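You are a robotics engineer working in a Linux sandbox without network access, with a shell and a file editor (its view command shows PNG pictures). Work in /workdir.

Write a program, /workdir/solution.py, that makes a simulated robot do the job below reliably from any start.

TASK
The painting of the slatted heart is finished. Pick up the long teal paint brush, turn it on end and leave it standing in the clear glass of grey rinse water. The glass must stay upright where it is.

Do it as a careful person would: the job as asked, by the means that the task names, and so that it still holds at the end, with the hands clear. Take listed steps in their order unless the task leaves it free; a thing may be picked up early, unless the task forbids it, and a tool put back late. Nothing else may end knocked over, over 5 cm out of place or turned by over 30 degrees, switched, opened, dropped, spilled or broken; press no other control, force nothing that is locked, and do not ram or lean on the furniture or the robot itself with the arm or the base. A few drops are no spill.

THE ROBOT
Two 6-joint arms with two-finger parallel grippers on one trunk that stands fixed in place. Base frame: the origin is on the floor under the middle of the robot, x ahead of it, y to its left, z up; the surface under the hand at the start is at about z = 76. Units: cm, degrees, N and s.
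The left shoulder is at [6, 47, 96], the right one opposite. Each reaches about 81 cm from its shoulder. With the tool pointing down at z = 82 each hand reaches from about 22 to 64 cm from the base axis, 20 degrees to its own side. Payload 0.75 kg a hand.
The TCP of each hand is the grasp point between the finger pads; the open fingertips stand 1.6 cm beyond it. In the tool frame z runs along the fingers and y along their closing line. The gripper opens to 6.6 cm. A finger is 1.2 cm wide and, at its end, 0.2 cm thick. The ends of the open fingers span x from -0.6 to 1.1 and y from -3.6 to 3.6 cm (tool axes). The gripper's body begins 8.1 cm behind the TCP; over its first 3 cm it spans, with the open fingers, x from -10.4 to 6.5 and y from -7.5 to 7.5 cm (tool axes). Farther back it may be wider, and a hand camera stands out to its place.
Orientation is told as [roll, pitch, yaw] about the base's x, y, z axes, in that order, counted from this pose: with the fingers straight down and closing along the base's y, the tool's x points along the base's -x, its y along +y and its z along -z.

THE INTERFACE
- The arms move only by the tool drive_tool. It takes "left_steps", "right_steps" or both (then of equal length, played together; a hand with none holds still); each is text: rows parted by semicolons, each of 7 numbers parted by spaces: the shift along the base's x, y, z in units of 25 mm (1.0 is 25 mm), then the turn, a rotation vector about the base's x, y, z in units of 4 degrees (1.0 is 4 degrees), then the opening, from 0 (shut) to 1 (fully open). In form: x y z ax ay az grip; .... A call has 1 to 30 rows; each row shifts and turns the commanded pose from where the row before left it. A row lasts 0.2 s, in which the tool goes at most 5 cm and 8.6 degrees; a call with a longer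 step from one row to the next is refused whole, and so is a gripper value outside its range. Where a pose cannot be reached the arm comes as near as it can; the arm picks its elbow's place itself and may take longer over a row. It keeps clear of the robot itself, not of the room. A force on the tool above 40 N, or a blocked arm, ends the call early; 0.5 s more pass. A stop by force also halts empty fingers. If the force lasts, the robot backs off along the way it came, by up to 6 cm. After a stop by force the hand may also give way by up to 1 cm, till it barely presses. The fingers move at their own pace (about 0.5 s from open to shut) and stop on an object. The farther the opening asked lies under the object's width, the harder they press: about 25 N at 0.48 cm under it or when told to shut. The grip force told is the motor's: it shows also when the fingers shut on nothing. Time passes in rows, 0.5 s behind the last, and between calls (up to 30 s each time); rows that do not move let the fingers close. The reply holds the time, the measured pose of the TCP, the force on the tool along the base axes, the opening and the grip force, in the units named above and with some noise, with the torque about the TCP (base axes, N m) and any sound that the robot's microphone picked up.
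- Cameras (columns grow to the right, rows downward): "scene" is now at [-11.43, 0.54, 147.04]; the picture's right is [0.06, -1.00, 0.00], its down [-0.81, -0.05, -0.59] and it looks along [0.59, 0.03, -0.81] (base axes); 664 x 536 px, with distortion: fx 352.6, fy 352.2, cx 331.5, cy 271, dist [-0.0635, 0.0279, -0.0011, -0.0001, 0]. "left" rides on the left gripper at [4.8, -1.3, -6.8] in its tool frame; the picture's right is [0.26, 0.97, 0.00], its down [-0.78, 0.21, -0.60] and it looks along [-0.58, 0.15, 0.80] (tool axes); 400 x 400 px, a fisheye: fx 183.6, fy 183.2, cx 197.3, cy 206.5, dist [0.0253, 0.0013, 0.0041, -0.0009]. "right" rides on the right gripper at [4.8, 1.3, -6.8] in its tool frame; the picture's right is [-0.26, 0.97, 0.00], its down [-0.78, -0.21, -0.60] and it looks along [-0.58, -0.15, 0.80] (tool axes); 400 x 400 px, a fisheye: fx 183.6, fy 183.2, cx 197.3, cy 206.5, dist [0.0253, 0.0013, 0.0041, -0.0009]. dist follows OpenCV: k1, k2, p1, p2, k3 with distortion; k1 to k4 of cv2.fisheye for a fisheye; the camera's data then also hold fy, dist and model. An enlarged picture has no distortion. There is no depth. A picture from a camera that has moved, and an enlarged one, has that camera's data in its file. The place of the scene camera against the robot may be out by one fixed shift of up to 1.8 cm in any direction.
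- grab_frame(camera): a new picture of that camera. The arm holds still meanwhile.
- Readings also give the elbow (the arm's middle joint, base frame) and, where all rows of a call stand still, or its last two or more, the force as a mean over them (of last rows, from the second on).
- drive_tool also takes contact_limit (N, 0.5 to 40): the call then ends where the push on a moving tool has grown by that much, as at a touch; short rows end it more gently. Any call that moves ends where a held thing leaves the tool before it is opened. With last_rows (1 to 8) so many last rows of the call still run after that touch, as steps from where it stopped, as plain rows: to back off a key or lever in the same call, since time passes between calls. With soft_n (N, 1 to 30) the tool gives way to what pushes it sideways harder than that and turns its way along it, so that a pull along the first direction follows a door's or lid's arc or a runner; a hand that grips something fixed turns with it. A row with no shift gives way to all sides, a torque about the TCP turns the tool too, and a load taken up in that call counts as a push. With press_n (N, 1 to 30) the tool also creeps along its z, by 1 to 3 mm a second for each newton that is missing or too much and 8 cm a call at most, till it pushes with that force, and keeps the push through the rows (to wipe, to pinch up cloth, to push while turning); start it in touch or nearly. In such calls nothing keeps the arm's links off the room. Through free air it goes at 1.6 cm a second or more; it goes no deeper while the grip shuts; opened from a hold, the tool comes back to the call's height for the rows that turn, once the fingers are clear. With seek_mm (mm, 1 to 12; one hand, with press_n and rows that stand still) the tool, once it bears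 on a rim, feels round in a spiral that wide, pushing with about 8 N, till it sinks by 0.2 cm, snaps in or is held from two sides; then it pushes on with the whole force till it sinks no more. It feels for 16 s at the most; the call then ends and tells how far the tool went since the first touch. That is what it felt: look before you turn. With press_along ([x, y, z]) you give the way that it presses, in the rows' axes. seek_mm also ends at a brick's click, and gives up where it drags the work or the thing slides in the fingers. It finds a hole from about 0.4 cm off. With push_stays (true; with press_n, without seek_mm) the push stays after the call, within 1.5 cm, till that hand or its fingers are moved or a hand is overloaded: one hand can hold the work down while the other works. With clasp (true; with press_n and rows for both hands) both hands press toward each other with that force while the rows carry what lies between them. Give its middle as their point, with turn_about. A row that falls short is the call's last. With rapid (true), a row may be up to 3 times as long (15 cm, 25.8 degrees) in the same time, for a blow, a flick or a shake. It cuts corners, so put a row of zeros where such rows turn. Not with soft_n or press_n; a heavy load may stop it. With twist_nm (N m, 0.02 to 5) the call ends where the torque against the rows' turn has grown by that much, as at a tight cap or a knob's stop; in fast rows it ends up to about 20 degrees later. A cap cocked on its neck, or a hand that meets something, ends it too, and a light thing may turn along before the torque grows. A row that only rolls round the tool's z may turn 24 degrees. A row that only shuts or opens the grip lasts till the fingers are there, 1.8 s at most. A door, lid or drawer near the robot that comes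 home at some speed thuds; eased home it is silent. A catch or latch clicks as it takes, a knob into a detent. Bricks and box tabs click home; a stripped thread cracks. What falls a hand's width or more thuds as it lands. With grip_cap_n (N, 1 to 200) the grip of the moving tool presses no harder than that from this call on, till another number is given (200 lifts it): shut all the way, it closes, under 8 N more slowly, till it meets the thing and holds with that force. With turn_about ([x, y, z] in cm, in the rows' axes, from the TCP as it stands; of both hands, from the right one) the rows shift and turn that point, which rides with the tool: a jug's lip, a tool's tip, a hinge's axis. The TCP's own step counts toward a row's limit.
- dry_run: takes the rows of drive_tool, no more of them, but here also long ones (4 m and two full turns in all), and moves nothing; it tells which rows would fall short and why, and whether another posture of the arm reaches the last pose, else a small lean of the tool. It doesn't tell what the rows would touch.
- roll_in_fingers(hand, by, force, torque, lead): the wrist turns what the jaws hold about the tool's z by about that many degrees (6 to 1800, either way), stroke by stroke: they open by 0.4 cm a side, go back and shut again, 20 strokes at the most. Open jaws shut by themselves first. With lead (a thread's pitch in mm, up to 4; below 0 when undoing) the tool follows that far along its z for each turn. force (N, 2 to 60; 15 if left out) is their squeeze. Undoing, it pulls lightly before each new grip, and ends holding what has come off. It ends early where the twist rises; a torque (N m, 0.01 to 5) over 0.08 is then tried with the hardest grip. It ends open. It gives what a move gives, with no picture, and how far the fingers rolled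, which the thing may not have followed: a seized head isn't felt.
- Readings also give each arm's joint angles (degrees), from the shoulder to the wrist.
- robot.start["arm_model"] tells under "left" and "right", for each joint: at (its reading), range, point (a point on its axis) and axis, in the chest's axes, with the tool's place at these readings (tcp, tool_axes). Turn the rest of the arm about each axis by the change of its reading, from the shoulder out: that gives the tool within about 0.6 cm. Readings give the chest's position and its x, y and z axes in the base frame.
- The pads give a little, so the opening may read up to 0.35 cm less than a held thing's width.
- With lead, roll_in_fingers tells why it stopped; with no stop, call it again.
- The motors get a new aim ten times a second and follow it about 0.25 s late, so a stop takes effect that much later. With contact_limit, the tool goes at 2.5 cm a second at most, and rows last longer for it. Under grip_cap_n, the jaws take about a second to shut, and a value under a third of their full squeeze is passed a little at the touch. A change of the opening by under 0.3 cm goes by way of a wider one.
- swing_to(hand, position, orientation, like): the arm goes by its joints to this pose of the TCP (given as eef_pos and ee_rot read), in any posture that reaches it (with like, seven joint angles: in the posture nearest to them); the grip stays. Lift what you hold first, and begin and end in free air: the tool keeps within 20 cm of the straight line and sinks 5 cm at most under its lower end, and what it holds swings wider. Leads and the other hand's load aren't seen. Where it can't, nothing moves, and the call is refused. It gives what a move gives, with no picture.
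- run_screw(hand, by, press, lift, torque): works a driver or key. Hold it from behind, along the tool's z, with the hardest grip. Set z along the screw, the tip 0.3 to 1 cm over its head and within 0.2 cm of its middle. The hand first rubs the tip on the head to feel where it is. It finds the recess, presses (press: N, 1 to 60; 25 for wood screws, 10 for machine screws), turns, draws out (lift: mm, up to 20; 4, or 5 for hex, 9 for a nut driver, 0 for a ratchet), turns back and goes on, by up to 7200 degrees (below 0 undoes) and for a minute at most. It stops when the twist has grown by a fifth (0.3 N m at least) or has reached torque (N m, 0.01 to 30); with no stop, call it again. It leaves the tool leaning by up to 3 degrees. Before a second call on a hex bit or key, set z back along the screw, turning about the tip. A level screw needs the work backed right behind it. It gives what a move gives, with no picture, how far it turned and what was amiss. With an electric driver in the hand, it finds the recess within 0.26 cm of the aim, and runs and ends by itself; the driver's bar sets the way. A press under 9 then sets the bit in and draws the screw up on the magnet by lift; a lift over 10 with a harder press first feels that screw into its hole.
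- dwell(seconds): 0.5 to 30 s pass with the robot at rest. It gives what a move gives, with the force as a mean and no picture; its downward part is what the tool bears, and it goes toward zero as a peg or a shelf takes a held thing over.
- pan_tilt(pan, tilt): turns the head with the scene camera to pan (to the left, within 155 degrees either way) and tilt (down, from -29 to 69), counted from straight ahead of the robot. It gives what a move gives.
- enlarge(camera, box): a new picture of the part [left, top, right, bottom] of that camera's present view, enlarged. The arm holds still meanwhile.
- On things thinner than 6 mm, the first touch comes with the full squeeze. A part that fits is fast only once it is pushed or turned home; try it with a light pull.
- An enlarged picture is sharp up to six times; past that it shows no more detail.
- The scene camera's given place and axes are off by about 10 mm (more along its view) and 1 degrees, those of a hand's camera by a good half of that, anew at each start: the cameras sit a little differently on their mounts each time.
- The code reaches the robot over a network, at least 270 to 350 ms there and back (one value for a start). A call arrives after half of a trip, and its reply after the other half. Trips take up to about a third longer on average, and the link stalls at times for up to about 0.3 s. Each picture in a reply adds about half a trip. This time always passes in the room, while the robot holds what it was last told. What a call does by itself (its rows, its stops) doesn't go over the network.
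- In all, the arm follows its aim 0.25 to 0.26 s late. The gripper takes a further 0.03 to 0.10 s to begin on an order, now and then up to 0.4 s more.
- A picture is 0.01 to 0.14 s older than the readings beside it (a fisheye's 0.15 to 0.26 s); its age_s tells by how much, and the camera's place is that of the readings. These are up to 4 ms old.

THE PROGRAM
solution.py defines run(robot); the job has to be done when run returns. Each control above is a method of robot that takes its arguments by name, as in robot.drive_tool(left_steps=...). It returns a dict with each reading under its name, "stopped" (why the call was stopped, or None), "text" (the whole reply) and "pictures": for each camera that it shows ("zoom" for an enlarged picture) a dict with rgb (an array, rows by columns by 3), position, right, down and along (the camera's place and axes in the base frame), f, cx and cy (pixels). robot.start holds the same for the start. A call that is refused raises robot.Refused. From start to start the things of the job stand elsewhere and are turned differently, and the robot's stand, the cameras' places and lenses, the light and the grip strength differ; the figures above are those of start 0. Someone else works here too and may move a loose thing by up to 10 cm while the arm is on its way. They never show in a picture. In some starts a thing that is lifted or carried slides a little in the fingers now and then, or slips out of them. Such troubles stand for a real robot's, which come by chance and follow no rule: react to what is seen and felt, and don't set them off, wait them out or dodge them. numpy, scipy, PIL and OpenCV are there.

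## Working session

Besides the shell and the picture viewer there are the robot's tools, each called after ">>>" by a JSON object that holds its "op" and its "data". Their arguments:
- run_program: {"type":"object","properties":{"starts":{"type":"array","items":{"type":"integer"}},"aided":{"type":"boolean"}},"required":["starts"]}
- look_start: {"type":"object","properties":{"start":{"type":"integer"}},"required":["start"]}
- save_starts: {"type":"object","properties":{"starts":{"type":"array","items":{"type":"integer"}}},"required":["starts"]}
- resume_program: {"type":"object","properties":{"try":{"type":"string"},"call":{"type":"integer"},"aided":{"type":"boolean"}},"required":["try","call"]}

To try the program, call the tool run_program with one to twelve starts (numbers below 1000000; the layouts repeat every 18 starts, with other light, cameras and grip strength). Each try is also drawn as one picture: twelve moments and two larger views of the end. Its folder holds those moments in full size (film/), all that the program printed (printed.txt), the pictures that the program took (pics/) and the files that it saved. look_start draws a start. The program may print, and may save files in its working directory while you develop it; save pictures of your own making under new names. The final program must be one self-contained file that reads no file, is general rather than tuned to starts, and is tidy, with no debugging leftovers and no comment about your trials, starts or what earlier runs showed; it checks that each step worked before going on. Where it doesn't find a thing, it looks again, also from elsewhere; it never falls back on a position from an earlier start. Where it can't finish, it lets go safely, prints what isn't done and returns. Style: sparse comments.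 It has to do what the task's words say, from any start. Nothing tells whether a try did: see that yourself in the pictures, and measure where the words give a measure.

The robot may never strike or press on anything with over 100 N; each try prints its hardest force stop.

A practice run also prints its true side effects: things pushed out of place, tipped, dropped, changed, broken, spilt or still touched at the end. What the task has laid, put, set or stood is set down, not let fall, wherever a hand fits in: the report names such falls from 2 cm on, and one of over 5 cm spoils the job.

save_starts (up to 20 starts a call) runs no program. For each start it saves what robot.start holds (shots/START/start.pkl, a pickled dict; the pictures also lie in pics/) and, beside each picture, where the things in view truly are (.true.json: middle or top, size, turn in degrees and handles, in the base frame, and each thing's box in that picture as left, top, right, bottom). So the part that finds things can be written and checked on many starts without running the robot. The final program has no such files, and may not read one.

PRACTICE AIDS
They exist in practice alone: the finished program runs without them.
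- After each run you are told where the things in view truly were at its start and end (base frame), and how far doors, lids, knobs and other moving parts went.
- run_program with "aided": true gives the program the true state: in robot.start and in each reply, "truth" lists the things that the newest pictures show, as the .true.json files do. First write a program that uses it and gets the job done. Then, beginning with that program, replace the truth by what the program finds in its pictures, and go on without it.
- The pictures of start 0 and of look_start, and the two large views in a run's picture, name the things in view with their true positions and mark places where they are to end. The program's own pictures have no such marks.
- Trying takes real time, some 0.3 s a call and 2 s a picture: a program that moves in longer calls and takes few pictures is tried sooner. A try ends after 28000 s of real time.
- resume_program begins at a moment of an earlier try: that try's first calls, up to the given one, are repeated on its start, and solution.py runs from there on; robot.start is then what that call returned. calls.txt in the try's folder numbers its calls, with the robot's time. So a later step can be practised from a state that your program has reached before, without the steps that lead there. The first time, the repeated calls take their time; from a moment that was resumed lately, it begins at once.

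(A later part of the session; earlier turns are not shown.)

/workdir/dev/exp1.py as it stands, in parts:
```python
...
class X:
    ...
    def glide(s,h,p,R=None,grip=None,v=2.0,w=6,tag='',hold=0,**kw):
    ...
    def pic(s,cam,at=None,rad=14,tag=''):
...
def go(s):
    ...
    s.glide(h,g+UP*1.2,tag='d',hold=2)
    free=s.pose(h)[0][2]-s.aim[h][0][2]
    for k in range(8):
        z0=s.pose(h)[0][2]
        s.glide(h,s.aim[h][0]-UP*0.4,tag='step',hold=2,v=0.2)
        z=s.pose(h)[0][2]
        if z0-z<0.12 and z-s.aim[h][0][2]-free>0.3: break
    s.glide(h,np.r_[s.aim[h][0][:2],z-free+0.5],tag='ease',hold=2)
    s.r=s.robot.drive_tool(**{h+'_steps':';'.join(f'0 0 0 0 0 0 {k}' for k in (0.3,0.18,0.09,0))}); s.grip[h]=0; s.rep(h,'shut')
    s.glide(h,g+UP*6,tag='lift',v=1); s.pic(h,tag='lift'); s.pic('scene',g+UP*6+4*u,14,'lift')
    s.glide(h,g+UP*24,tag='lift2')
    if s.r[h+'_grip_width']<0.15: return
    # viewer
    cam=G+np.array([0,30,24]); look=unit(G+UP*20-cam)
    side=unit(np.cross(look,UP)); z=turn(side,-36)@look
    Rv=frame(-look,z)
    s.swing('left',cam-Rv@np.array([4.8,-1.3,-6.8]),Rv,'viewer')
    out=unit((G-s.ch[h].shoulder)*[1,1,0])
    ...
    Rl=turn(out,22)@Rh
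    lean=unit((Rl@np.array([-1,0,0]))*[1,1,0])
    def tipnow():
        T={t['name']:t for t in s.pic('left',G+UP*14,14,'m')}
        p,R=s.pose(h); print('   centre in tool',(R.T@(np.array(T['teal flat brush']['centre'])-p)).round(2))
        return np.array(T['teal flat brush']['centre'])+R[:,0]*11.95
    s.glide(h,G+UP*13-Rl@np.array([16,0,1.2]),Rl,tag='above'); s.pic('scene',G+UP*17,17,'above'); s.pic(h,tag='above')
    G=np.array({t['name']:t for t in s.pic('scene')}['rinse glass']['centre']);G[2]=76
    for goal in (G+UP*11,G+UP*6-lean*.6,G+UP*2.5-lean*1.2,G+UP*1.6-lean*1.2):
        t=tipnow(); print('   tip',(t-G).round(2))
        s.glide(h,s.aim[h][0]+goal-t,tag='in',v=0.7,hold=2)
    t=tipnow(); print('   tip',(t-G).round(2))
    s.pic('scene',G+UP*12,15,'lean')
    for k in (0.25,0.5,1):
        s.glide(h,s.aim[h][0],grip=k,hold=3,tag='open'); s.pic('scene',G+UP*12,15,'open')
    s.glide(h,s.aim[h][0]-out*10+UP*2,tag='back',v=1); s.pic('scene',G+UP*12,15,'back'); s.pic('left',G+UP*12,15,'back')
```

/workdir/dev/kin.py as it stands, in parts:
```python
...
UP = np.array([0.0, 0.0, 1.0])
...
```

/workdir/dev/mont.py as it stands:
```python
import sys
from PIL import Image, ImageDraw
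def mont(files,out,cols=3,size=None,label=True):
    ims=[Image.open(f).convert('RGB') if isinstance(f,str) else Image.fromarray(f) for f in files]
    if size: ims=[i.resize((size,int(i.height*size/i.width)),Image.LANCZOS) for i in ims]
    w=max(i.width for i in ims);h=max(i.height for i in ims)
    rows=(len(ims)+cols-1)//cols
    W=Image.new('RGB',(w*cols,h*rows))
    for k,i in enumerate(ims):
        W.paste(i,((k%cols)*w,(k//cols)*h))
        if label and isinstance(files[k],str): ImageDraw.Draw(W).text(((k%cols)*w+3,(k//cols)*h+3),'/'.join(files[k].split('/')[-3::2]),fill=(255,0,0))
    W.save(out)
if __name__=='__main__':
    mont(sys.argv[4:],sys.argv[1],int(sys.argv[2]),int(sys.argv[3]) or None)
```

```bash
cd /workdir; cat runs/012_start12/printed.txt | cut -c1-250 | sed -n 5,44p; python3 dev/mont.py /tmp/a.png 5 400 $(ls runs/012_start12/pics/*.png | sed -n 7,31p)
```

```text
   pic low scene [('teal flat brush', [44.1, -11.5, 76.4], 90.0, 1, [75.7, 77.2]), ('rinse glass', [41.7, 11.1, 80.6], -150.0, 0, [76.0, 85.2])]
6.3 low2 right p [ 43.93 -15.5   81.21] err [-0.17  0.   -0.39] [-0.4  0.4 -0. ] F [-1.03, -0.47, 4.34] w 3.31 0.0 q [39.7, 38.4, 80.8, 0.0, 61.4, 129.7] lead [-0.1, -0.5, 0.1, 0.0, -0.2, -0.2] None
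7.9 d right p [ 43.94 -15.51  78.37] err [-0.16 -0.01 -0.43] [-0.3  0.3 -0. ] F [2.62, 2.58, 5.0] w 3.31 0.0 q [39.7, 41.2, 81.6, 0.0, 57.5, 129.7] lead [-0.1, -0.5, 0.0, 0.0, 0.1, -0.2] None
9.7 step right p [ 43.94 -15.58  78.12] err [-0.16 -0.08 -0.28] [-0.3  0.3 -0.1] F [2.39, 2.68, 4.93] w 3.31 0.0 q [39.6, 41.4, 81.8, 0.0, 57.1, 129.7] lead [0.0, -0.2, -0.1, 0.0, -0.0, -0.2] None
11.5 step right p [ 43.92 -15.63  77.76] err [-0.18 -0.13 -0.24] [-0.3  0.3 -0.1] F [2.99, 2.28, 5.09] w 3.31 0.1 q [39.6, 41.8, 82.0, 0.0, 56.6, 129.7] lead [0.0, -0.2, -0.2, 0.0, -0.0, -0.2] None
13.4 step right p [ 43.93 -15.64  77.71] err [-0.17 -0.14  0.11] [-0.3  0.3 -0.1] F [-0.85, -2.0, 11.71] w 3.35 0.8 q [39.6, 41.8, 82.0, 0.0, 56.5, 129.7] lead [0.0, 0.2, -0.2, 0.0, -0.4, -0.2] None
15.0 ease right p [ 43.79 -15.72  77.72] err [-0.31 -0.22 -0.92] [-0.6  0.7 -0.4] F [-1.22, -0.89, 0.38] w 3.29 0.2 q [39.6, 41.8, 82.0, 0.0, 57.0, 130.0] lead [0.0, -0.9, -0.3, 0.0, 0.4, -0.5] None
21.6 shut right p [ 43.66 -15.8   77.72] err [-0.44 -0.3  -0.92] [-0.9  1.  -0.1] F [-1.18, -0.75, 0.73] w 0.73 1.9 q [39.6, 41.8, 82.0, 0.0, 57.5, 129.7] lead [0.0, -0.9, -0.3, 0.0, -0.1, -0.2] None
23.5 lift right p [ 43.38 -16.1   81.12] err [-0.72 -0.6  -2.48] [-2.   2.3 -0.1] F [-1.5, -1.4, -8.8] w 0.74 2.7 q [39.6, 38.6, 80.7, 0.0, 63.7, 129.7] lead [0.0, -2.5, -0.7, 0.0, 0.2, -0.2] None
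   pic lift right [('teal flat brush', [43.5, -11.9, 79.1], 88.0, 19, [75.6, 82.7]), ('rinse glass', [41.7, 11.1, 80.6], -150.0, 0, [76.0, 85.2])]
   pic lift scene [('teal flat brush', [43.5, -11.8, 79.1], 88.0, 19, [75.5, 82.7]), ('rinse glass', [41.7, 11.1, 80.6], -150.0, 0, [76.0, 85.2])]
27.5 lift2 right p [ 44.07 -15.59  99.05] err [-0.03 -0.09 -2.55] [-1.9  2.2 -0.2] F [-0.5, -0.6, -7.9] w 0.74 2.4 q [39.6, 30.6, 59.1, -0.1, 93.3, 129.8] lead [0.0, -2.2, -1.3, 0.1, 0.5, -0.3] None
30.6 viewer left p [42.91 32.84 98.73] err [-0.09 -0.03 -0.06] [ 0.5  0.2 -0.5] F [3.0, -0.3, 6.3] w 6.59 0.0 q [-0.3, 7.4, 107.0, 48.3, 74.0, -108.4] lead [-0.3, -0.2, 0.3, 0.6, -0.3, -0.2] None
37.5 upright29 right p [ 34.64  -0.57 101.87] err [ 0.27  0.26 -2.13] [-2.   1.6 -0.1] F [9.3, 12.5, -5.6] w 0.74 3.0 q [58.3, 14.1, 120.1, 0.0, -41.5, 0.3] lead [0.1, -2.3, 0.2, -0.0, -0.6, -0.3] None
   pic upright scene [('teal flat brush', [35.4, 3.5, 99.7], 61.0, 145, [92.7, 106.6]), ('rinse glass', [41.7, 11.1, 80.6], -150.0, 0, [76.0, 85.2])]
41.0 above right p [ 46.     6.88 102.81] err [-0.18 -0.06 -1.02] [-1.2  0.6 -0.1] F [-11.3, -13.0, 0.1] w 0.73 2.8 q [51.3, 32.6, 87.0, -14.5, -29.0, 34.5] lead [-0.1, -0.3, -0.7, -0.5, -0.4, 0.6] None
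   pic above scene [('teal flat brush', [45.9, 11.4, 100.5], 76.0, 130, [93.0, 108.0]), ('rinse glass', [41.7, 11.1, 80.6], -150.0, 0, [76.0, 85.2])]
   pic above right [('teal flat brush', [45.9, 11.4, 100.5], 76.0, 130, [93.0, 108.0]), ('rinse glass', [41.7, 11.1, 80.6], -150.0, 0, [76.0, 85.2])]
   pic  scene [('teal flat brush', [45.9, 11.5, 100.5], 76.0, 130, [93.0, 108.0]), ('rinse glass', [41.7, 11.1, 80.6], -150.0, 0, [76.0, 85.2])]
   pic m left [('teal flat brush', [45.9, 11.5, 100.5], 76.0, 130, [93.0, 108.0]), ('rinse glass', [41.7, 11.1, 80.6], -150.0, 0, [76.0, 85.2])]
   centre in tool [3.   1.5  3.93]
   tip [ 0.28  2.52 13.41]
46.0 in right p [45.93  4.64 99.66] err [ 0.03  0.22 -1.76] [-1.5  1.2 -0.2] F [5.76, 8.63, 0.74] w 0.73 2.1 q [49.7, 32.7, 93.4, -15.0, -35.0, 34.3] lead [-0.3, -1.4, 0.1, -0.6, -0.8, 0.4] None
   pic m left [('teal flat brush', [45.8, 9.1, 97.3], 77.0, 129, [89.7, 104.9]), ('rinse glass', [41.7, 11.1, 80.6], -150.0, 0, [76.0, 85.2])]
   centre in tool [3.   1.43 3.8 ]
   tip [ 0.06  0.06 10.24]
49.7 in right p [45.46  4.61 96.44] err [ 0.13 -0.07 -0.74] [-0.9  0.5 -0.3] F [2.5, 1.56, 5.14] w 0.73 2.5 q [50.2, 36.4, 94.9, -12.3, -40.9, 31.1] lead [0.0, -0.5, 0.0, -0.2, -0.6, 0.3] None
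   pic m left [('teal flat brush', [45.3, 9.1, 94.2], 76.0, 130, [86.7, 101.6]), ('rinse glass', [41.7, 11.1, 80.6], -150.0, 0, [76.0, 85.2])]
   centre in tool [2.95 1.51 3.77]
   tip [-0.3   0.19  7.12]
53.2 in right p [44.67  4.94 91.64] err [ 0.06 -0.17 -0.92] [-1.   0.7 -0.3] F [-1.15, -3.31, 5.79] w 0.73 2.6 q [51.2, 42.3, 95.1, -9.6, -46.5, 28.5] lead [0.1, -0.5, -0.2, -0.2, -0.6, 0.2] None
   pic m left [('teal flat brush', [44.5, 9.5, 89.4], 76.0, 129, [81.9, 96.8]), ('rinse glass', [41.7, 11.1, 80.6], -150.0, 0, [76.0, 85.2])]
   centre in tool [2.96 1.55 3.83]
   tip [-1.14  0.57  2.33]
55.8 in right p [44.61  4.95 90.7 ] err [-0.12 -0.23 -1.13] [-1.3  1.  -0.2] F [-6.86, -9.29, 6.66] w 0.73 2.1 q [51.2, 43.4, 94.9, -9.6, -47.0, 28.4] lead [0.0, -0.5, -0.5, -0.2, -0.7, 0.2] None
   pic m left [('teal flat brush', [44.4, 9.5, 88.4], 77.0, 129, [80.9, 96.0]), ('rinse glass', [41.7, 11.1, 80.6], -150.0, 0, [76.0, 85.2])]
   centre in tool [3.   1.56 3.82]
   tip [-1.3   0.5   1.34]
   pic lean scene [('teal flat brush', [44.4, 9.5, 88.4], 77.0, 129, [80.9, 96.0]), ('rinse glass', [41.7, 11.1, 80.6], -150.0, 0, [76.0, 85.2])]
60.0 open right p [44.63  4.99 90.7 ] err [-0.1  -0.19 -1.13] [-1.3  1.  -0.2] F [-0.31, -0.64, 0.43] w 1.63 0.0 q [51.2, 43.5, 94.8, -9.6, -47.0, 28.4] lead [0.0, -0.6, -0.4, -0.2, -0.7, 0.2] None
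```

View /tmp/a.png

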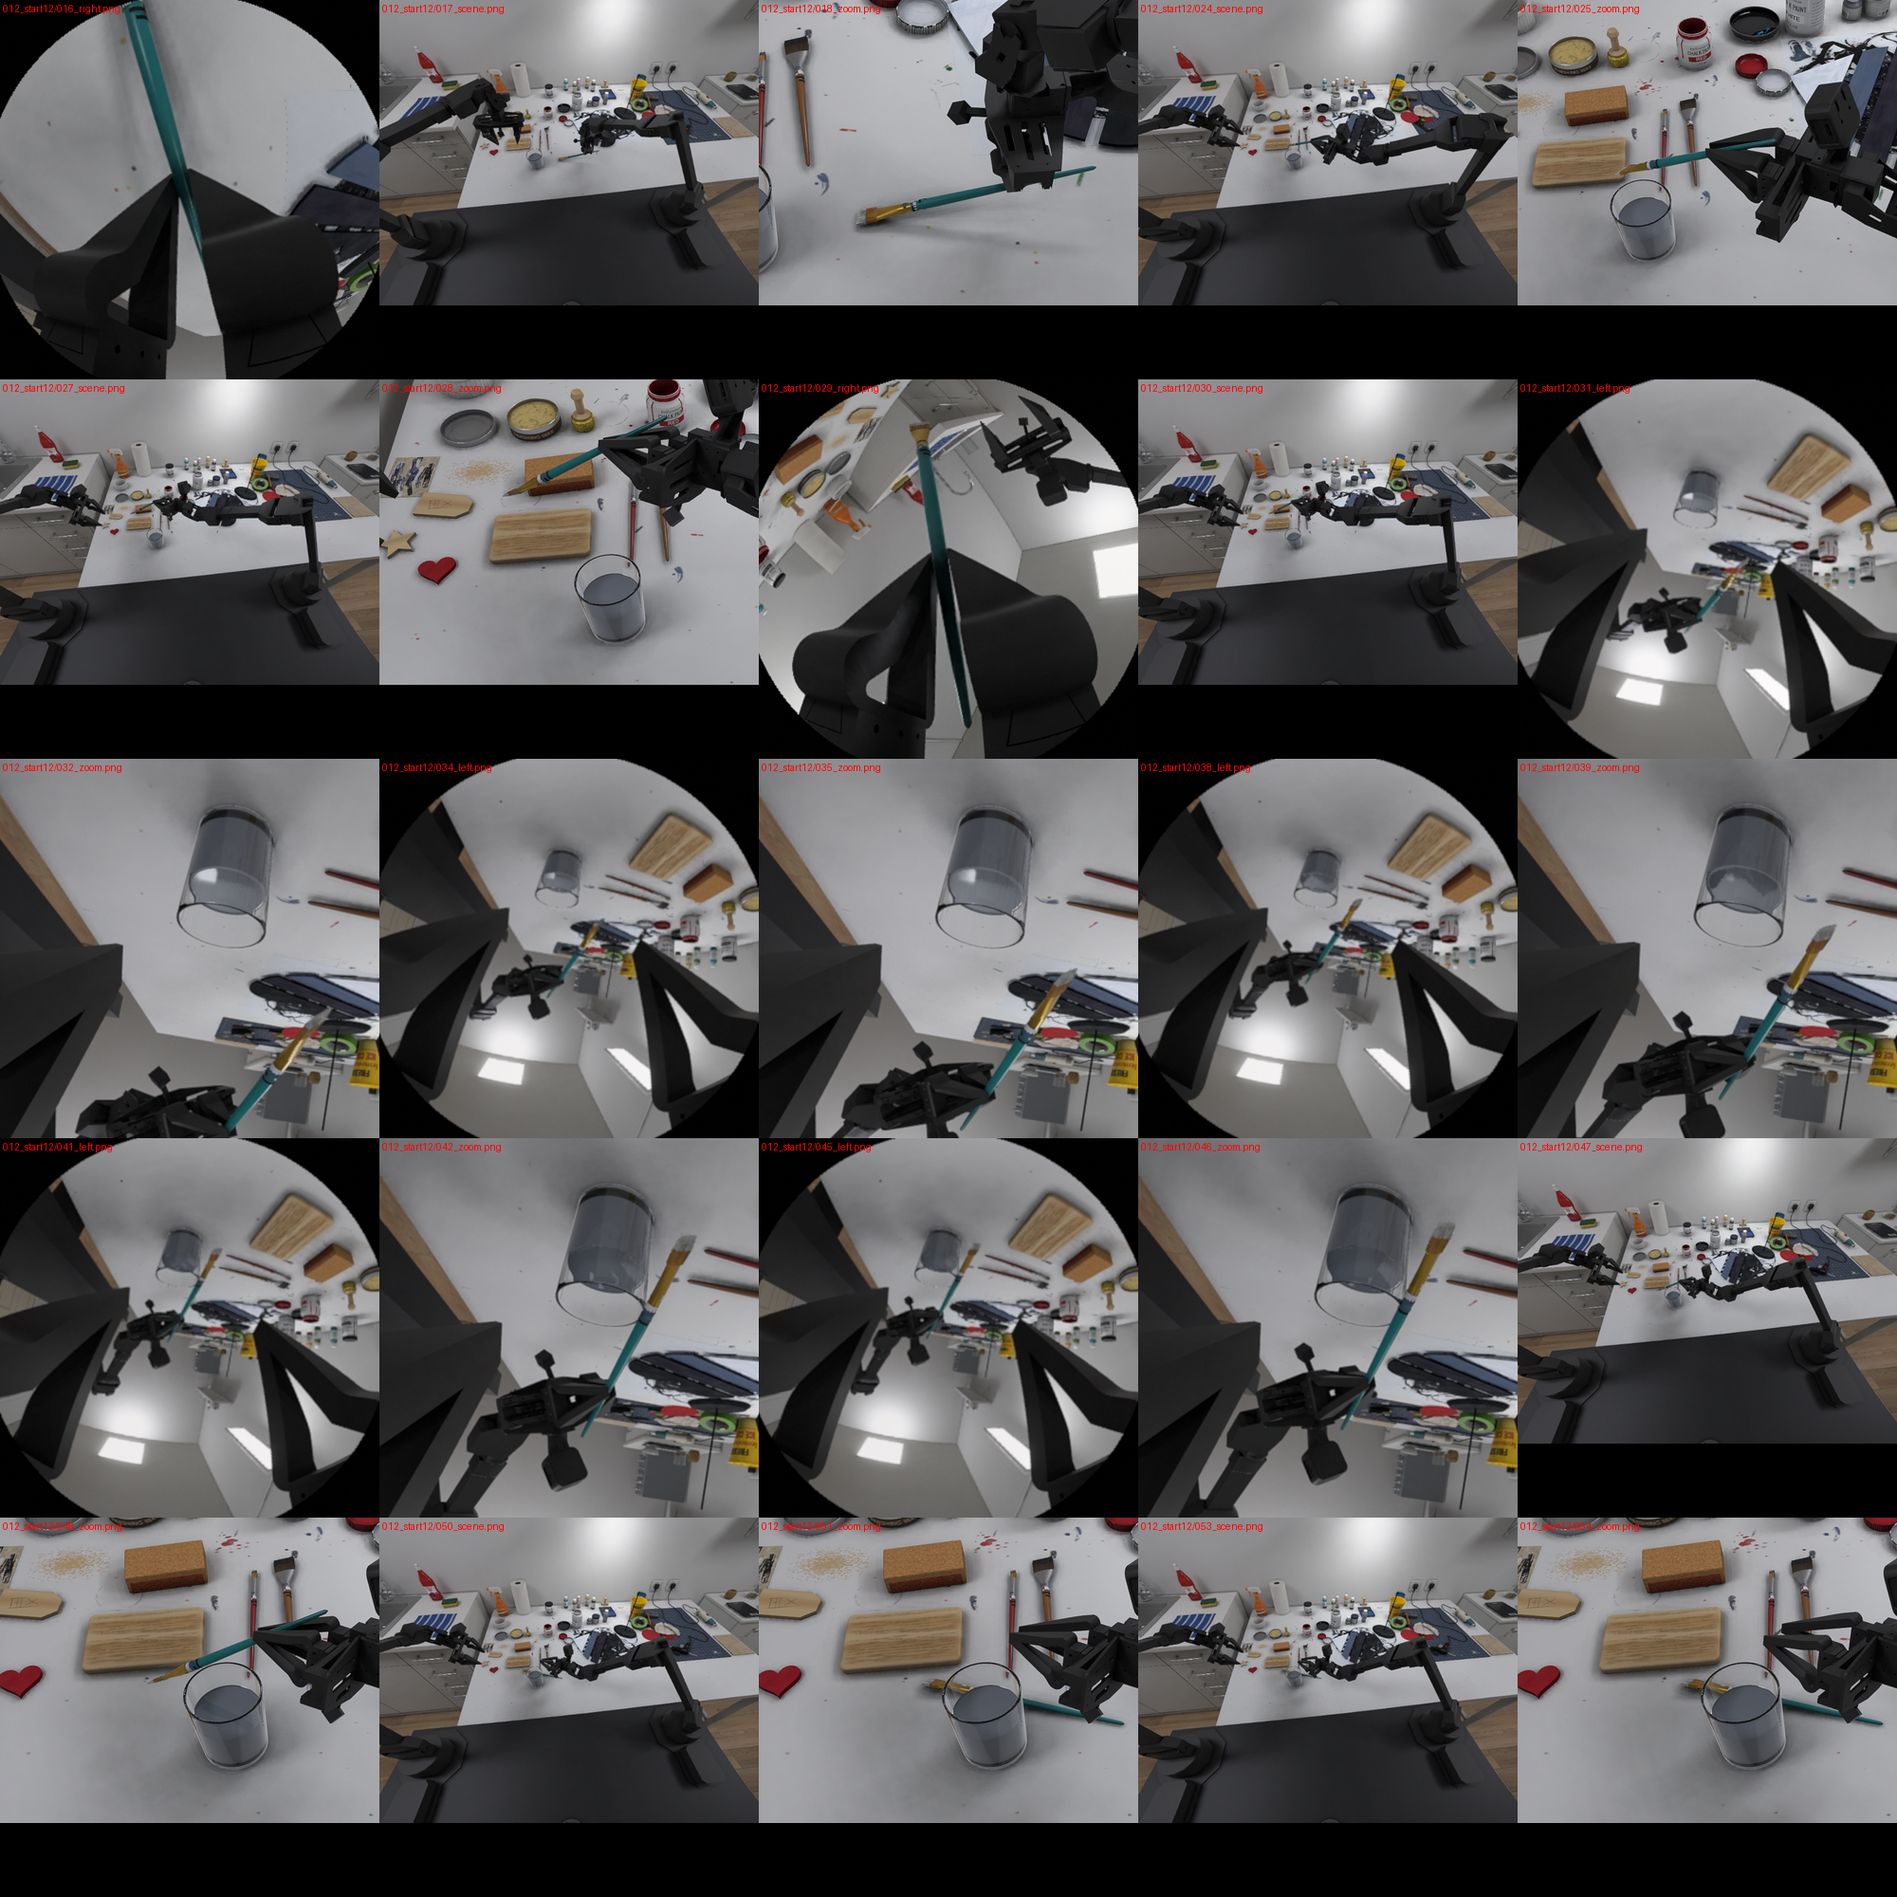

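```bash
cd /workdir; cat runs/012_start12/calls.txt | head -16; cat > solution.py <<'EOF'
def run(robot):
    def rep(r,tag):
        t=[t for t in robot.grab_frame(camera='right')['truth'] if 'teal' in t['name']]
        print(tag,r['time'],r['right_eef_pos'],r['right_grip_width'],r['right_grip_force'],r.get('right_mean force'),r['stopped'],[(x['centre'],x['yaw'],x['tilt']) for x in t])
    rep(robot.start,'start')
    print(robot.start['text'])
    for k in (0,0,0.2,0,0):
        rep(robot.drive_tool(right_steps=f'0 0 0 0 0 0 {k}'),k)
    rep(robot.drive_tool(right_steps=f'0 0 0 0 0 0 0',grip_cap_n=200),'cap')
    rep(robot.drive_tool(right_steps=';'.join(['0 0 0.5 0 0 0 0']*6)),'lift')
EOF
```

```text
1 1.9 s swing_to
2 2.2 s grab_frame
3 4.2 s drive_tool
4 4.5 s grab_frame
5 5.1 s grab_frame
6 6.3 s drive_tool
7 7.9 s drive_tool
8 9.7 s drive_tool
9 11.5 s drive_tool
10 13.4 s drive_tool
11 15.0 s drive_tool
12 21.6 s drive_tool
13 23.5 s drive_tool
14 23.7 s grab_frame
15 24.2 s grab_frame
16 24.8 s enlarge
```

>>> {"op": "resume_program", "data": {"try": "012_start12", "call": 12, "aided": true}}

```text
start 12: the program ran to its end; ended at 34 s after 15 calls; force stops 0; side effects: teal brush is still touched; picture: runs/013_start12/film.png
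truly, at the start (base frame, cm): teal flat brush middle [44.1, -11.5, 76.4], turned 90.0 degrees; rinse glass middle [41.7, 11.1, 80.6], turned -150.0 degrees; pine plaque middle [58.0, 22.0, 76.6], turned -90.0 degrees; small wooden heart middle [52.9, 36.0, 76.3], turned -80.0 degrees; fine brush middle [59.9, 9.0, 76.4], turned -2.0 degrees
truly, at the end (base frame, cm): teal flat brush middle [43.6, -11.7, 82.2], turned 88.0 degrees; rinse glass middle [41.7, 11.1, 80.6], turned -150.0 degrees; slatted wooden heart middle [67.9, -26.8, 76.4], turned 154.0 degrees; wide brush middle [61.0, 4.6, 76.5], turned 2.0 degrees; fine brush middle [59.9, 9.0, 76.4], turned -2.0 degrees; white paint lid middle [73.4, -10.3, 76.6], turned -90.0 degrees; paint-stained paper middle [68.7, -36.3, 76.0]; red paint lid middle [78.4, -6.9, 76.6], turned -90.0 degrees; pine plaque middle [58.0, 22.0, 76.6], turned -90.0 degrees; small wooden heart middle [52.9, 36.0, 76.3], turned -80.0 degrees; red paint jar middle [82.0, 3.0, 79.7], turned -70.0 degrees; sanding block middle [70.0, 20.0, 77.4], turned -85.0 degrees
start 21.5 [43.67, -15.8, 77.7] 0.72 2.4 [-0.94, -0.85, 0.8] None [([43.8, -11.4, 76.5], 87.0, 16)]
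time: 21.5
left_eef_pos: [30.89, 17.31, 107.34]
left_ee_rot: [0.6, 0.3, -0.2]
left_ft_force: [-0.2, 0.0, -0.2]
left_mean force: [-0.43, 0.91, -0.46]
left_torque: [-0.05, 0.0, -0.01]
left_grip_width: 6.59
left_grip_force: 0.0
left_joint angles: [50.1, 6.0, 0.0, 80.0, -0.2, 94.7, 49.9]
left_elbow: [11.95, 40.05, 125.28]
right_eef_pos: [43.67, -15.8, 77.7]
right_ee_rot: [-1.0, -0.9, -90.1]
right_ft_force: [0.2, -0.1, -0.5]
right_mean force: [-0.94, -0.85, 0.8]
right_torque: [-0.1, 0.14, -0.02]
right_grip_width: 0.72
right_grip_force: 2.4
right_joint angles: [39.6, 41.8, 0.0, 82.0, 0.0, 57.5, 129.7]
right_elbow: [24.95, -31.4, 114.47]
right joints allow a turn about the tool's z of: [40.0, -300.0]
chest position: [0.01, -0.01, 96.0]
chest axes: [[1.0, 0.0, 0.0], [0.0, 1.0, 0.0], [0.0, 0.0, 1.0]]
head pan, tilt: [-7.8, 51.0]
0 23.0 [43.67, -15.8, 77.69] 0.72 2.1 [-0.08, -0.27, 0.94] None [([43.8, -11.4, 76.5], 87.0, 16)]
0 24.5 [43.68, -15.8, 77.69] 0.72 2.3 [-0.06, -0.1, 0.48] None [([43.8, -11.4, 76.5], 88.0, 16)]
0.2 26.2 [43.68, -15.8, 77.69] 1.29 0.0 [-0.3, -0.33, 0.97] None [([43.8, -11.4, 76.4], 88.0, 9)]
0 27.9 [43.68, -15.81, 77.68] 0.64 21.0 [3.43, 2.36, 1.0] None [([43.8, -11.4, 76.5], 88.0, 6)]
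0 29.4 [43.67, -15.81, 77.67] 0.63 21.3 [4.01, 2.83, 1.34] None [([43.8, -11.4, 76.5], 88.0, 6)]
cap 30.9 [43.67, -15.81, 77.67] 0.63 20.7 [3.4, 2.85, 1.39] None [([43.8, -11.4, 76.5], 88.0, 6)]
lift 33.4 [43.48, -15.99, 83.41] 0.63 20.6 None None [([43.6, -11.7, 82.2], 88.0, 8)]
```

```bash
cd /workdir; python3 - <<'EOF'
s=open('dev/exp1.py').read()
a=s.index("    s.r=s.robot.drive_tool(**{h+'_steps':';'.join(f'0 0 0 0 0 0 {k}'"); b=s.index("    s.glide(h,g+UP*6,tag='lift'")
s=s[:a]+'''    for k in range(3):
        s.glide(h,s.aim[h][0],grip=0.24,tag='narrow'); s.glide(h,s.aim[h][0],grip=0,tag='shut')
        if s.r[h+'_grip_force']>10: break
'''+s[b:]
s=s.replace("(G+UP*11,G+UP*6-lean*.6,G+UP*2.5-lean*1.2,G+UP*1.6-lean*1.2)","(G+UP*11,G+UP*6-lean*.6,G+UP*2.8-lean*1.2,G+UP*1.8-lean*1.2)")
s=s.replace("s.pic('scene',G+UP*12,15,'open')","s.pic('left',G+UP*12,15,'open')")
open('dev/exp1.py','w').write(s)
EOF
cat dev/kin.py dev/exp1.py > solution.py
```

```text
(no output)
```

>>> {"op": "run_program", "data": {"starts": [12,6], "aided": true}}

```text
start 12: the program ran to its end; ended at 68 s after 57 calls; force stops 0; side effects: none; picture: runs/014_start12/film.png
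truly, at the start (base frame, cm): teal flat brush middle [44.1, -11.5, 76.4], turned 90.0 degrees; rinse glass middle [41.7, 11.1, 80.6], turned -150.0 degrees; pine plaque middle [58.0, 22.0, 76.6], turned -90.0 degrees; small wooden heart middle [52.9, 36.0, 76.3], turned -80.0 degrees; fine brush middle [59.9, 9.0, 76.4], turned -2.0 degrees
truly, at the end (base frame, cm): teal flat brush middle [45.5, 7.0, 76.4], turned 55.0 degrees; rinse glass middle [41.7, 11.1, 80.6], turned -150.0 degrees; small wooden heart middle [52.9, 36.0, 76.3], turned -80.0 degrees; pine plaque middle [58.0, 22.0, 76.6], turned -90.0 degrees; wooden star middle [59.3, 42.6, 76.3], turned -70.0 degrees; fine brush middle [59.9, 9.0, 76.4], turned -2.0 degrees; wide brush middle [61.0, 4.6, 76.5], turned 2.0 degrees; wooden tag middle [66.0, 37.0, 76.3], turned -102.0 degrees; sanding block middle [70.0, 20.0, 77.4], turned -85.0 degrees; paint-clogged sandpaper middle [73.5, 43.5, 76.0]; white paint lid middle [73.4, -10.3, 76.6], turned -90.0 degrees; slatted wooden heart middle [67.9, -26.8, 76.4], turned 154.0 degrees; red paint lid middle [78.4, -6.9, 76.6], turned -90.0 degrees
81 1.36 6.37]
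   tip [-0.13  0.33  8.54]
50.1 in right p [42.95  2.93 91.09] err [ 0.18 -0.19 -0.53] [-0.6  0.6 -0.2] F [1.58, 0.54, 5.57] w 0.55 21.3 q [51.2, 40.1, 102.1, -9.1, -51.7, 27.6] lead [0.3, -0.3, -0.0, 0.3, -0.5, -0.2] None
   pic m left [('teal flat brush', [44.6, 9.3, 89.8], 67.0, 149, [84.9, 94.8]), ('rinse glass', [41.7, 11.1, 80.6], -150.0, 0, [76.0, 85.2])]
   centre in tool [1.84 1.35 6.3 ]
   tip [-1.03  0.43  2.74]
52.7 in right p [42.69  2.98 89.65] err [-0.08 -0.34 -1.03] [-1.1  1.  -0.1] F [-6.3, -9.37, 7.34] w 0.51 20.8 q [51.5, 41.8, 102.0, -8.6, -52.7, 27.3] lead [0.2, -0.4, -0.6, 0.1, -0.3, -0.2] None
   pic m left [('teal flat brush', [44.4, 9.4, 88.3], 67.0, 149, [83.3, 93.4]), ('rinse glass', [41.7, 11.1, 80.6], -150.0, 0, [76.0, 85.2])]
   centre in tool [1.82 1.33 6.39]
   tip [-1.3   0.44  1.24]
   pic lean scene [('teal flat brush', [44.4, 9.4, 88.4], 67.0, 149, [83.3, 93.4]), ('rinse glass', [41.7, 11.1, 80.6], -150.0, 0, [76.0, 85.2])]
56.4 open right p [42.73  3.04 89.68] err [-0.04 -0.28 -1.  ] [-1.1  0.7 -0.1] F [-5.38, -7.62, 5.86] w 1.63 0.0 q [51.5, 41.9, 101.9, -8.6, -52.7, 27.0] lead [0.2, -0.5, -0.5, 0.1, -0.3, 0.1] None
   pic open left [('teal flat brush', [45.5, 7.0, 76.4], 55.0, 10, [75.5, 77.4]), ('rinse glass', [41.7, 11.1, 80.6], -150.0, 0, [76.0, 85.2])]
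59.1 open right p [42.73  3.07 89.68] err [-0.04 -0.25 -1.  ] [-1.1  0.7 -0.1] F [-3.18, -4.19, 3.94] w 3.33 0.0 q [51.6, 41.9, 101.8, -8.6, -52.7, 27.0] lead [0.1, -0.5, -0.4, 0.1, -0.3, 0.1] None
   pic open left [('teal flat brush', [45.5, 7.0, 76.4], 55.0, 10, [75.5, 77.4]), ('rinse glass', [41.7, 11.1, 80.6], -150.0, 0, [76.0, 85.2])]
61.9 open right p [42.73  3.08 89.67] err [-0.04 -0.24 -1.01] [-1.1  0.7 -0.1] F [-2.78, -3.48, 3.37] w 6.59 0.1 q [51.6, 42.0, 101.8, -8.6, -52.7, 27.0] lead [0.1, -0.6, -0.4, 0.1, -0.3, 0.1] None
   pic open left [('teal flat brush', [45.5, 7.0, 76.4], 55.0, 10, [75.5, 77.4]), ('rinse glass', [41.7, 11.1, 80.6], -150.0, 0, [76.0, 85.2])]
65.8 back right p [37.44 -5.13 90.5 ] err [-0.1   0.07 -2.18] [-1.7  1.9  0. ] F [5.8, 9.0, -10.0] w 6.59 0.0 q [49.8, 30.6, 125.5, -9.7, -63.9, 26.5] lead [-0.2, -2.5, 0.4, -0.1, -0.4, -0.3] None
   pic back scene [('teal flat brush', [45.5, 7.0, 76.4], 55.0, 10, [75.5, 77.4]), ('rinse glass', [41.7, 11.1, 80.6], -150.0, 0, [76.0, 85.2])]
   pic back left [('teal flat brush', [45.5, 7.0, 76.4], 55.0, 10, [75.5, 77.4]), ('rinse glass', [41.7, 11.1, 80.6], -150.0, 0, [76.0, 85.2])]

start 6: the program ran to its end; ended at 73 s after 59 calls; force stops 0; side effects: none; picture: runs/014_start6/film.png
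truly, at the start (base frame, cm): teal flat brush middle [34.5, -11.9, 76.4], turned 57.0 degrees; rinse glass middle [32.5, 8.2, 80.6], turned 22.0 degrees
truly, at the end (base frame, cm): teal flat brush middle [36.7, 6.2, 87.3], turned 157.0 degrees; rinse glass middle [32.5, 8.2, 80.6], turned 22.0 degrees; small wooden heart middle [57.9, 31.0, 76.3], turned -80.0 degrees; wooden star middle [64.3, 37.6, 76.3], turned -70.0 degrees; fine brush middle [64.9, 4.1, 76.4], turned -2.0 degrees; pine plaque middle [63.0, 17.0, 76.6], turned -90.0 degrees; wide brush middle [66.0, -0.4, 76.5], turned 2.0 degrees; wooden tag middle [71.0, 32.0, 76.3], turned -102.0 degrees
 centre in tool [4.06 1.46 0.97]
   tip [0.18 0.45 6.64]
53.6 in right p [37.74  4.8  93.2 ] err [ 0.24 -0.05 -0.24] [-0.4  0.4 -0. ] F [3.83, 3.83, 5.71] w 0.62 28.8 q [55.7, 35.6, 106.0, -10.9, -51.6, 28.9] lead [0.2, -0.2, 0.2, 0.2, -0.5, -0.3] None
   pic m left [('teal flat brush', [35.5, 6.9, 90.0], 155.0, 86, [78.6, 101.3]), ('rinse glass', [32.5, 8.2, 80.6], 22.0, 0, [76.0, 85.2])]
   centre in tool [4.06 1.51 0.95]
   tip [-1.11  0.57  2.94]
56.2 in right p [37.6   4.73 91.87] err [ 0.07 -0.07 -0.44] [-0.5  0.5 -0. ] F [1.09, 1.13, 5.87] w 0.62 28.7 q [55.7, 37.4, 106.1, -10.8, -53.2, 28.6] lead [0.2, -0.3, -0.0, 0.2, -0.4, -0.3] None
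   pic m left [('teal flat brush', [35.4, 6.8, 88.7], 156.0, 85, [77.3, 100.0]), ('rinse glass', [32.5, 8.2, 80.6], 22.0, 0, [76.0, 85.2])]
   centre in tool [4.01 1.47 0.95]
   tip [-1.22  0.44  1.64]
   pic lean scene [('teal flat brush', [35.4, 6.8, 88.7], 156.0, 85, [77.3, 100.0]), ('rinse glass', [32.5, 8.2, 80.6], 22.0, 0, [76.0, 85.2])]
60.9 open right p [37.58  4.71 91.82] err [ 0.05 -0.09 -0.49] [-0.5  0.5  0.1] F [-1.18, -1.71, 2.21] w 1.61 0.1 q [55.8, 37.4, 106.2, -10.8, -53.4, 28.6] lead [0.1, -0.3, -0.1, 0.2, -0.2, -0.3] None
   pic open left [('teal flat brush', [35.6, 6.7, 88.4], 156.0, 85, [77.1, 99.6]), ('rinse glass', [32.5, 8.2, 80.6], 22.0, 0, [76.0, 85.2])]
63.6 open right p [37.6  4.7 91.7] err [ 0.07 -0.1  -0.61] [-0.8  0.7  0.1] F [0.61, 1.74, -1.62] w 3.31 0.0 q [55.7, 37.4, 106.2, -10.8, -53.0, 28.6] lead [0.2, -0.3, -0.1, 0.2, -0.6, -0.3] None
   pic open left [('teal flat brush', [36.2, 6.5, 88.1], 156.0, 84, [77.1, 99.1]), ('rinse glass', [32.5, 8.2, 80.6], 22.0, 0, [76.0, 85.2])]
66.5 open right p [37.6  4.7 91.7] err [ 0.07 -0.1  -0.61] [-0.8  0.8 -0. ] F [-1.08, -1.05, -0.53] w 6.6 0.0 q [55.7, 37.4, 106.2, -10.8, -53.0, 28.7] lead [0.2, -0.3, -0.1, 0.2, -0.6, -0.4] None
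   pic open left [('teal flat brush', [36.7, 6.2, 87.3], 157.0, 82, [77.1, 97.5]), ('rinse glass', [32.5, 8.2, 80.6], 22.0, 0, [76.0, 85.2])]
70.5 back right p [33.14 -4.12 92.32] err [-0.06  0.09 -1.99] [-1.7  1.7  0.1] F [6.3, 10.9, -11.6] w 6.6 0.1 q [53.3, 26.0, 129.4, -12.5, -63.6, 28.0] lead [-0.2, -2.4, 0.2, -0.0, -0.1, -0.4] None
   pic back scene [('teal flat brush', [36.7, 6.2, 87.3], 157.0, 82, [77.1, 97.5]), ('rinse glass', [32.5, 8.2, 80.6], 22.0, 0, [76.0, 85.2])]
   pic back left [('teal flat brush', [36.7, 6.2, 87.3], 157.0, 82, [77.1, 97.5]), ('rinse glass', [32.5, 8.2, 80.6], 22.0, 0, [76.0, 85.2])]
```

```bash
cd /workdir; for r in 014_start12 014_start6; do cat runs/$r/printed.txt | cut -c1-230 | sed -n 5,30p; echo; done; python3 dev/mont.py /tmp/a.png 5 400 $(ls runs/014_start12/pics/*.png | sed -n 7,16p) $(ls runs/014_start6/pics/*zoom.png | tail -10)
```

```text
   pic low scene [('teal flat brush', [44.1, -11.5, 76.4], 90.0, 1, [75.7, 77.2]), ('rinse glass', [41.7, 11.1, 80.6], -150.0, 0, [76.0, 85.2])]
6.2 low2 right p [ 44.   -15.5   81.28] err [-0.1   0.   -0.32] [-0.2  0.2  0.1] F [1.74, 2.39, 5.08] w 3.31 0.1 q [39.7, 38.2, 80.9, 0.0, 61.2, 129.5] lead [-0.1, -0.3, -0.0, 0.0, -0.0, 0.0] None
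7.9 d right p [ 43.97 -15.6   78.34] err [-0.13 -0.1  -0.46] [-0.2  0.2 -0. ] F [1.27, 2.02, 4.69] w 3.31 0.0 q [39.6, 41.2, 81.9, 0.0, 57.3, 129.5] lead [0.0, -0.5, -0.3, 0.0, 0.3, 0.0] None
9.7 step right p [ 43.97 -15.62  78.1 ] err [-0.13 -0.12 -0.3 ] [-0.2  0.3 -0. ] F [1.08, 1.26, 4.78] w 3.31 0.1 q [39.6, 41.4, 81.9, 0.0, 57.0, 129.5] lead [0.0, -0.2, -0.2, 0.0, 0.1, 0.0] None
11.5 step right p [ 43.94 -15.63  77.74] err [-0.16 -0.13 -0.26] [-0.2  0.2 -0. ] F [2.99, 2.7, 4.83] w 3.31 0.0 q [39.6, 41.7, 82.1, 0.0, 56.4, 129.5] lead [0.0, -0.1, -0.3, 0.0, 0.2, 0.0] None
13.4 step right p [ 43.96 -15.64  77.69] err [-0.14 -0.14  0.09] [-0.2  0.2 -0. ] F [-1.78, -2.29, 11.76] w 3.35 0.5 q [39.6, 41.7, 82.2, 0.0, 56.3, 129.5] lead [0.0, 0.3, -0.4, 0.0, -0.2, 0.0] None
15.0 ease right p [ 43.79 -15.72  77.71] err [-0.31 -0.22 -0.94] [-0.5  0.6 -0.2] F [-1.18, -0.59, 0.28] w 3.31 0.1 q [39.6, 41.7, 82.2, 0.0, 56.8, 129.7] lead [0.0, -0.8, -0.5, 0.0, 0.6, -0.2] None
16.2 narrow right p [ 43.68 -15.82  77.7 ] err [-0.42 -0.32 -0.95] [-0.8  0.9 -0.2] F [-4.41, -4.19, 0.27] w 1.55 0.1 q [39.6, 41.8, 82.1, 0.0, 57.3, 129.7] lead [0.0, -0.9, -0.4, 0.0, 0.1, -0.2] None
17.5 shut right p [ 43.68 -15.81  77.7 ] err [-0.42 -0.31 -0.95] [-0.8  0.9 -0.2] F [1.52, 0.37, 0.84] w 0.65 20.7 q [39.6, 41.8, 82.1, 0.0, 57.3, 129.7] lead [0.0, -0.9, -0.4, 0.0, 0.1, -0.2] None
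19.3 lift right p [ 43.32 -16.13  81.16] err [-0.78 -0.63 -2.44] [-1.8  2.2 -0.2] F [-0.3, -0.8, -8.5] w 0.65 21.0 q [39.6, 38.4, 81.0, 0.0, 63.4, 129.7] lead [0.0, -2.3, -1.0, 0.0, 0.5, -0.2] None
   pic lift right [('teal flat brush', [43.5, -11.8, 79.9], 87.0, 7, [79.2, 80.6]), ('rinse glass', [41.7, 11.1, 80.6], -150.0, 0, [76.0, 85.2])]
   pic lift scene [('teal flat brush', [43.5, -11.8, 79.9], 87.0, 7, [79.2, 80.6]), ('rinse glass', [41.7, 11.1, 80.6], -150.0, 0, [76.0, 85.2])]
23.5 lift2 right p [ 44.13 -15.55  99.07] err [ 0.03 -0.05 -2.53] [-1.8  2.1 -0.2] F [0.8, -0.6, -8.0] w 0.55 20.9 q [39.5, 30.6, 59.0, 0.0, 93.2, 129.8] lead [0.1, -2.2, -1.2, 0.0, 0.6, -0.3] None
26.5 viewer left p [42.89 32.85 98.73] err [-0.11 -0.02 -0.06] [ 0.3  0.3 -0.3] F [3.2, -0.5, 6.3] w 6.59 0.0 q [-0.4, 7.4, 107.1, 48.5, 74.0, -108.2] lead [-0.2, -0.2, 0.2, 0.4, -0.3, -0.4] None
33.3 upright29 right p [ 34.58  -0.63 101.86] err [ 0.21  0.2  -2.14] [-2.1  1.8 -0.1] F [8.2, 11.3, -5.8] w 0.55 20.9 q [58.4, 13.8, 120.2, 0.2, -41.2, 0.3] lead [0.0, -2.0, 0.1, -0.2, -0.9, -0.3] None
   pic upright scene [('teal flat brush', [36.8, 5.4, 100.5], 58.0, 157, [95.4, 105.6]), ('rinse glass', [41.7, 11.1, 80.6], -150.0, 0, [76.0, 85.2])]
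36.8 above right p [ 45.85   6.89 102.77] err [-0.33 -0.05 -1.06] [-1.1  0.5 -0. ] F [-10.8, -12.4, 0.4] w 0.55 21.7 q [51.4, 32.5, 87.4, -14.3, -29.4, 34.3] lead [-0.2, -0.2, -1.1, -0.7, 0.0, 0.8] None
   pic above scene [('teal flat brush', [47.7, 13.3, 101.4], 66.0, 149, [96.4, 106.4]), ('rinse glass', [41.7, 11.1, 80.6], -150.0, 0, [76.0, 85.2])]
   pic above right [('teal flat brush', [47.7, 13.3, 101.4], 66.0, 149, [96.4, 106.4]), ('rinse glass', [41.7, 11.1, 80.6], -150.0, 0, [76.0, 85.2])]
   pic  scene [('teal flat brush', [47.7, 13.3, 101.4], 66.0, 149, [96.4, 106.4]), ('rinse glass', [41.7, 11.1, 80.6], -150.0, 0, [76.0, 85.2])]
   pic m left [('teal flat brush', [47.7, 13.3, 101.4], 66.0, 149, [96.4, 106.4]), ('rinse glass', [41.7, 11.1, 80.6], -150.0, 0, [76.0, 85.2])]
   centre in tool [1.81 1.19 6.46]
   tip [ 2.09  4.34 14.31]
42.7 in right p [44.12  2.9  97.64] err [ 0.03  0.3  -2.88] [-2.4  1.9 -0. ] F [10.47, 12.79, -6.59] w 0.55 21.3 q [49.9, 31.1, 100.6, -13.5, -39.3, 32.4] lead [-0.2, -2.7, 0.3, -0.2, -0.8, 0.1] None
   pic m left [('teal flat brush', [45.8, 9.3, 96.2], 67.0, 148, [90.8, 101.5]), ('rinse glass', [41.7, 11.1, 80.6], -150.0, 0, [76.0, 85.2])]
   centre in tool [1.75 1.36 6.4 ]

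   pic low scene [('teal flat brush', [34.5, -11.9, 76.4], 57.0, 1, [75.7, 77.2]), ('rinse glass', [32.5, 8.2, 80.6], 22.0, 0, [76.0, 85.2])]
6.7 low2 right p [ 32.23 -15.2   81.48] err [-0.09  0.05 -0.12] [-0.1  0.1  0.1] F [1.25, 1.77, 5.66] w 3.29 0.0 q [50.5, 25.2, 104.5, 0.0, 50.4, 173.3] lead [-0.2, -0.2, -0.0, 0.0, 0.1, -0.0] None
8.3 d right p [ 32.28 -15.12  78.77] err [-0.04  0.13 -0.03] [0.  0.  0.1] F [2.75, 3.64, 5.44] w 3.29 0.2 q [50.5, 28.6, 105.1, 0.0, 46.2, 173.3] lead [-0.2, -0.1, 0.1, 0.0, 0.0, -0.0] None
10.2 step right p [ 32.19 -15.24  78.3 ] err [-0.13  0.01 -0.1 ] [-0.1  0.1  0.1] F [1.43, 2.33, 5.57] w 3.29 0.1 q [50.5, 29.2, 105.4, 0.0, 45.6, 173.3] lead [-0.2, -0.1, -0.1, 0.0, 0.0, -0.0] None
12.0 step right p [ 32.2  -15.23  77.94] err [-0.12  0.02 -0.06] [-0.1  0.1  0.1] F [0.89, 1.61, 5.63] w 3.29 0.0 q [50.5, 29.6, 105.4, 0.0, 45.0, 173.3] lead [-0.2, -0.0, -0.1, 0.0, 0.1, -0.0] None
13.9 step right p [ 32.21 -15.24  77.72] err [-0.11  0.01  0.12] [0.  0.  0.1] F [0.77, 1.02, 10.51] w 3.29 0.1 q [50.5, 29.9, 105.5, 0.0, 44.6, 173.3] lead [-0.2, 0.2, -0.1, 0.0, -0.1, -0.0] None
15.7 step right p [ 32.22 -15.24  77.72] err [-0.1   0.01  0.52] [0.  0.  0.2] F [-2.06, -2.21, 19.14] w 3.29 0.1 q [50.5, 29.9, 105.5, 0.0, 44.6, 173.3] lead [-0.2, 0.8, -0.1, 0.0, -0.7, -0.0] None
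17.2 ease right p [ 32.08 -15.43  77.73] err [-0.24 -0.18 -0.52] [-0.5  0.5 -0. ] F [-1.23, 0.06, 1.17] w 3.29 0.2 q [50.5, 29.9, 105.5, 0.0, 45.3, 173.5] lead [-0.2, -0.6, -0.2, 0.0, 0.1, -0.2] None
18.4 narrow right p [ 32.1  -15.44  77.73] err [-0.22 -0.19 -0.52] [-0.6  0.4 -0. ] F [-2.53, -1.67, 1.24] w 1.6 0.1 q [50.4, 29.9, 105.5, -0.1, 45.3, 173.5] lead [-0.1, -0.6, -0.2, 0.1, 0.1, -0.2] None
19.6 shut right p [ 32.12 -15.47  77.72] err [-0.2  -0.22 -0.53] [-0.6  0.3  0.1] F [-0.64, -0.41, 1.55] w 0.62 28.9 q [50.4, 29.9, 105.5, -0.2, 45.3, 173.5] lead [-0.1, -0.6, -0.2, 0.2, 0.1, -0.2] None
21.6 lift right p [ 31.63 -16.03  81.62] err [-0.69 -0.78 -1.98] [-2.3  1.7 -0. ] F [-2.6, -2.1, -9.9] w 0.62 29.8 q [50.4, 25.0, 104.5, -0.1, 53.4, 173.5] lead [-0.1, -2.3, -0.9, 0.1, 0.2, -0.2] None
   pic lift right [('teal flat brush', [33.7, -12.4, 80.4], 55.0, 11, [79.5, 81.2]), ('rinse glass', [32.5, 8.2, 80.6], 22.0, 0, [76.0, 85.2])]
   pic lift scene [('teal flat brush', [33.8, -12.3, 80.4], 55.0, 11, [79.6, 81.2]), ('rinse glass', [32.5, 8.2, 80.6], 22.0, 0, [76.0, 85.2])]
25.8 lift2 right p [ 32.29 -15.41  99.49] err [-0.03 -0.16 -2.11] [-2.3  1.8 -0.2] F [-0.2, -2.1, -9.6] w 0.62 29.6 q [50.3, 12.8, 85.9, -0.1, 84.2, 173.5] lead [0.0, -2.2, -1.1, 0.1, 0.4, -0.2] None
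29.0 viewer left p [33.77 29.94 97.89] err [-0.03 -0.03 -0.9 ] [ 0.5  2.  -0.5] F [13.7, -0.4, -0.5] w 6.61 0.0 q [5.5, -6.8, 126.2, 50.7, 68.0, -107.5] lead [-0.2, -1.8, 0.2, 0.5, -0.4, -0.3] None
36.1 upright35 right p [29.14 -2.97 99.88] err [ 0.15  0.14 -1.75] [-1.8  1.3 -0. ] F [8.5, 13.1, -4.4] w 0.62 29.2 q [62.2, 4.7, 128.0, -0.4, -27.6, 25.4] lead [0.1, -2.0, 0.1, 0.4, -0.3, -0.7] None
37.9 upright35 right p [ 26.71  -4.12 102.34] err [ 0.27  0.3  -1.66] [-1.8  1.4 -0.2] F [8.4, 13.7, -5.7] w 0.62 28.7 q [64.3, 3.5, 135.0, 0.4, -46.1, 0.2] lead [0.0, -2.1, 0.3, -0.4, -0.5, -0.2] None
   pic upright scene [('teal flat brush', [25.9, -2.9, 98.9], -169.0, 88, [86.9, 110.8]), ('rinse glass', [32.5, 8.2, 80.6], 22.0, 0, [76.0, 85.2])]
41.4 above right p [ 37.01   4.38 102.94] err [-0.37 -0.14 -0.89] [-1.2  0.5  0. ] F [-9.9, -12.6, 0.7] w 0.62 29.1 q [56.2, 21.4, 106.4, -13.7, -37.3, 32.7] lead [-0.4, -0.1, -1.0, -0.4, -0.2, 0.5] None
   pic above scene [('teal flat brush', [34.8, 6.5, 99.7], 157.0, 85, [88.3, 111.0]), ('rinse glass', [32.5, 8.2, 80.6], 22.0, 0, [76.0, 85.2])]
   pic above right [('teal flat brush', [34.9, 6.5, 99.7], 157.0, 85, [88.3, 111.1]), ('rinse glass', [32.5, 8.2, 80.6], 22.0, 0, [76.0, 85.2])]
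   pic  scene [('teal flat brush', [34.9, 6.5, 99.7], 157.0, 85, [88.3, 111.1]), ('rinse glass', [32.5, 8.2, 80.6], 22.0, 0, [76.0, 85.2])]
   pic m left [('teal flat brush', [34.9, 6.5, 99.7], 157.0, 85, [88.3, 111.1]), ('rinse glass', [32.5, 8.2, 80.6], 22.0, 0, [76.0, 85.2])]
   centre in tool [4.04 1.41 1.07]
   tip [-1.740e+00  1.000e-02  1.262e+01]
46.4 in right p [ 38.78   4.46 101.22] err [-0.34 -0.05 -0.99] [-1.3  0.8  0.1] F [-10.52, -12.57, 3.64] w 0.62 29.4 q [54.2, 24.9, 104.3, -16.5, -38.8, 34.8] lead [-0.4, -0.2, -0.8, -0.2, -0.6, 0.2] None
```

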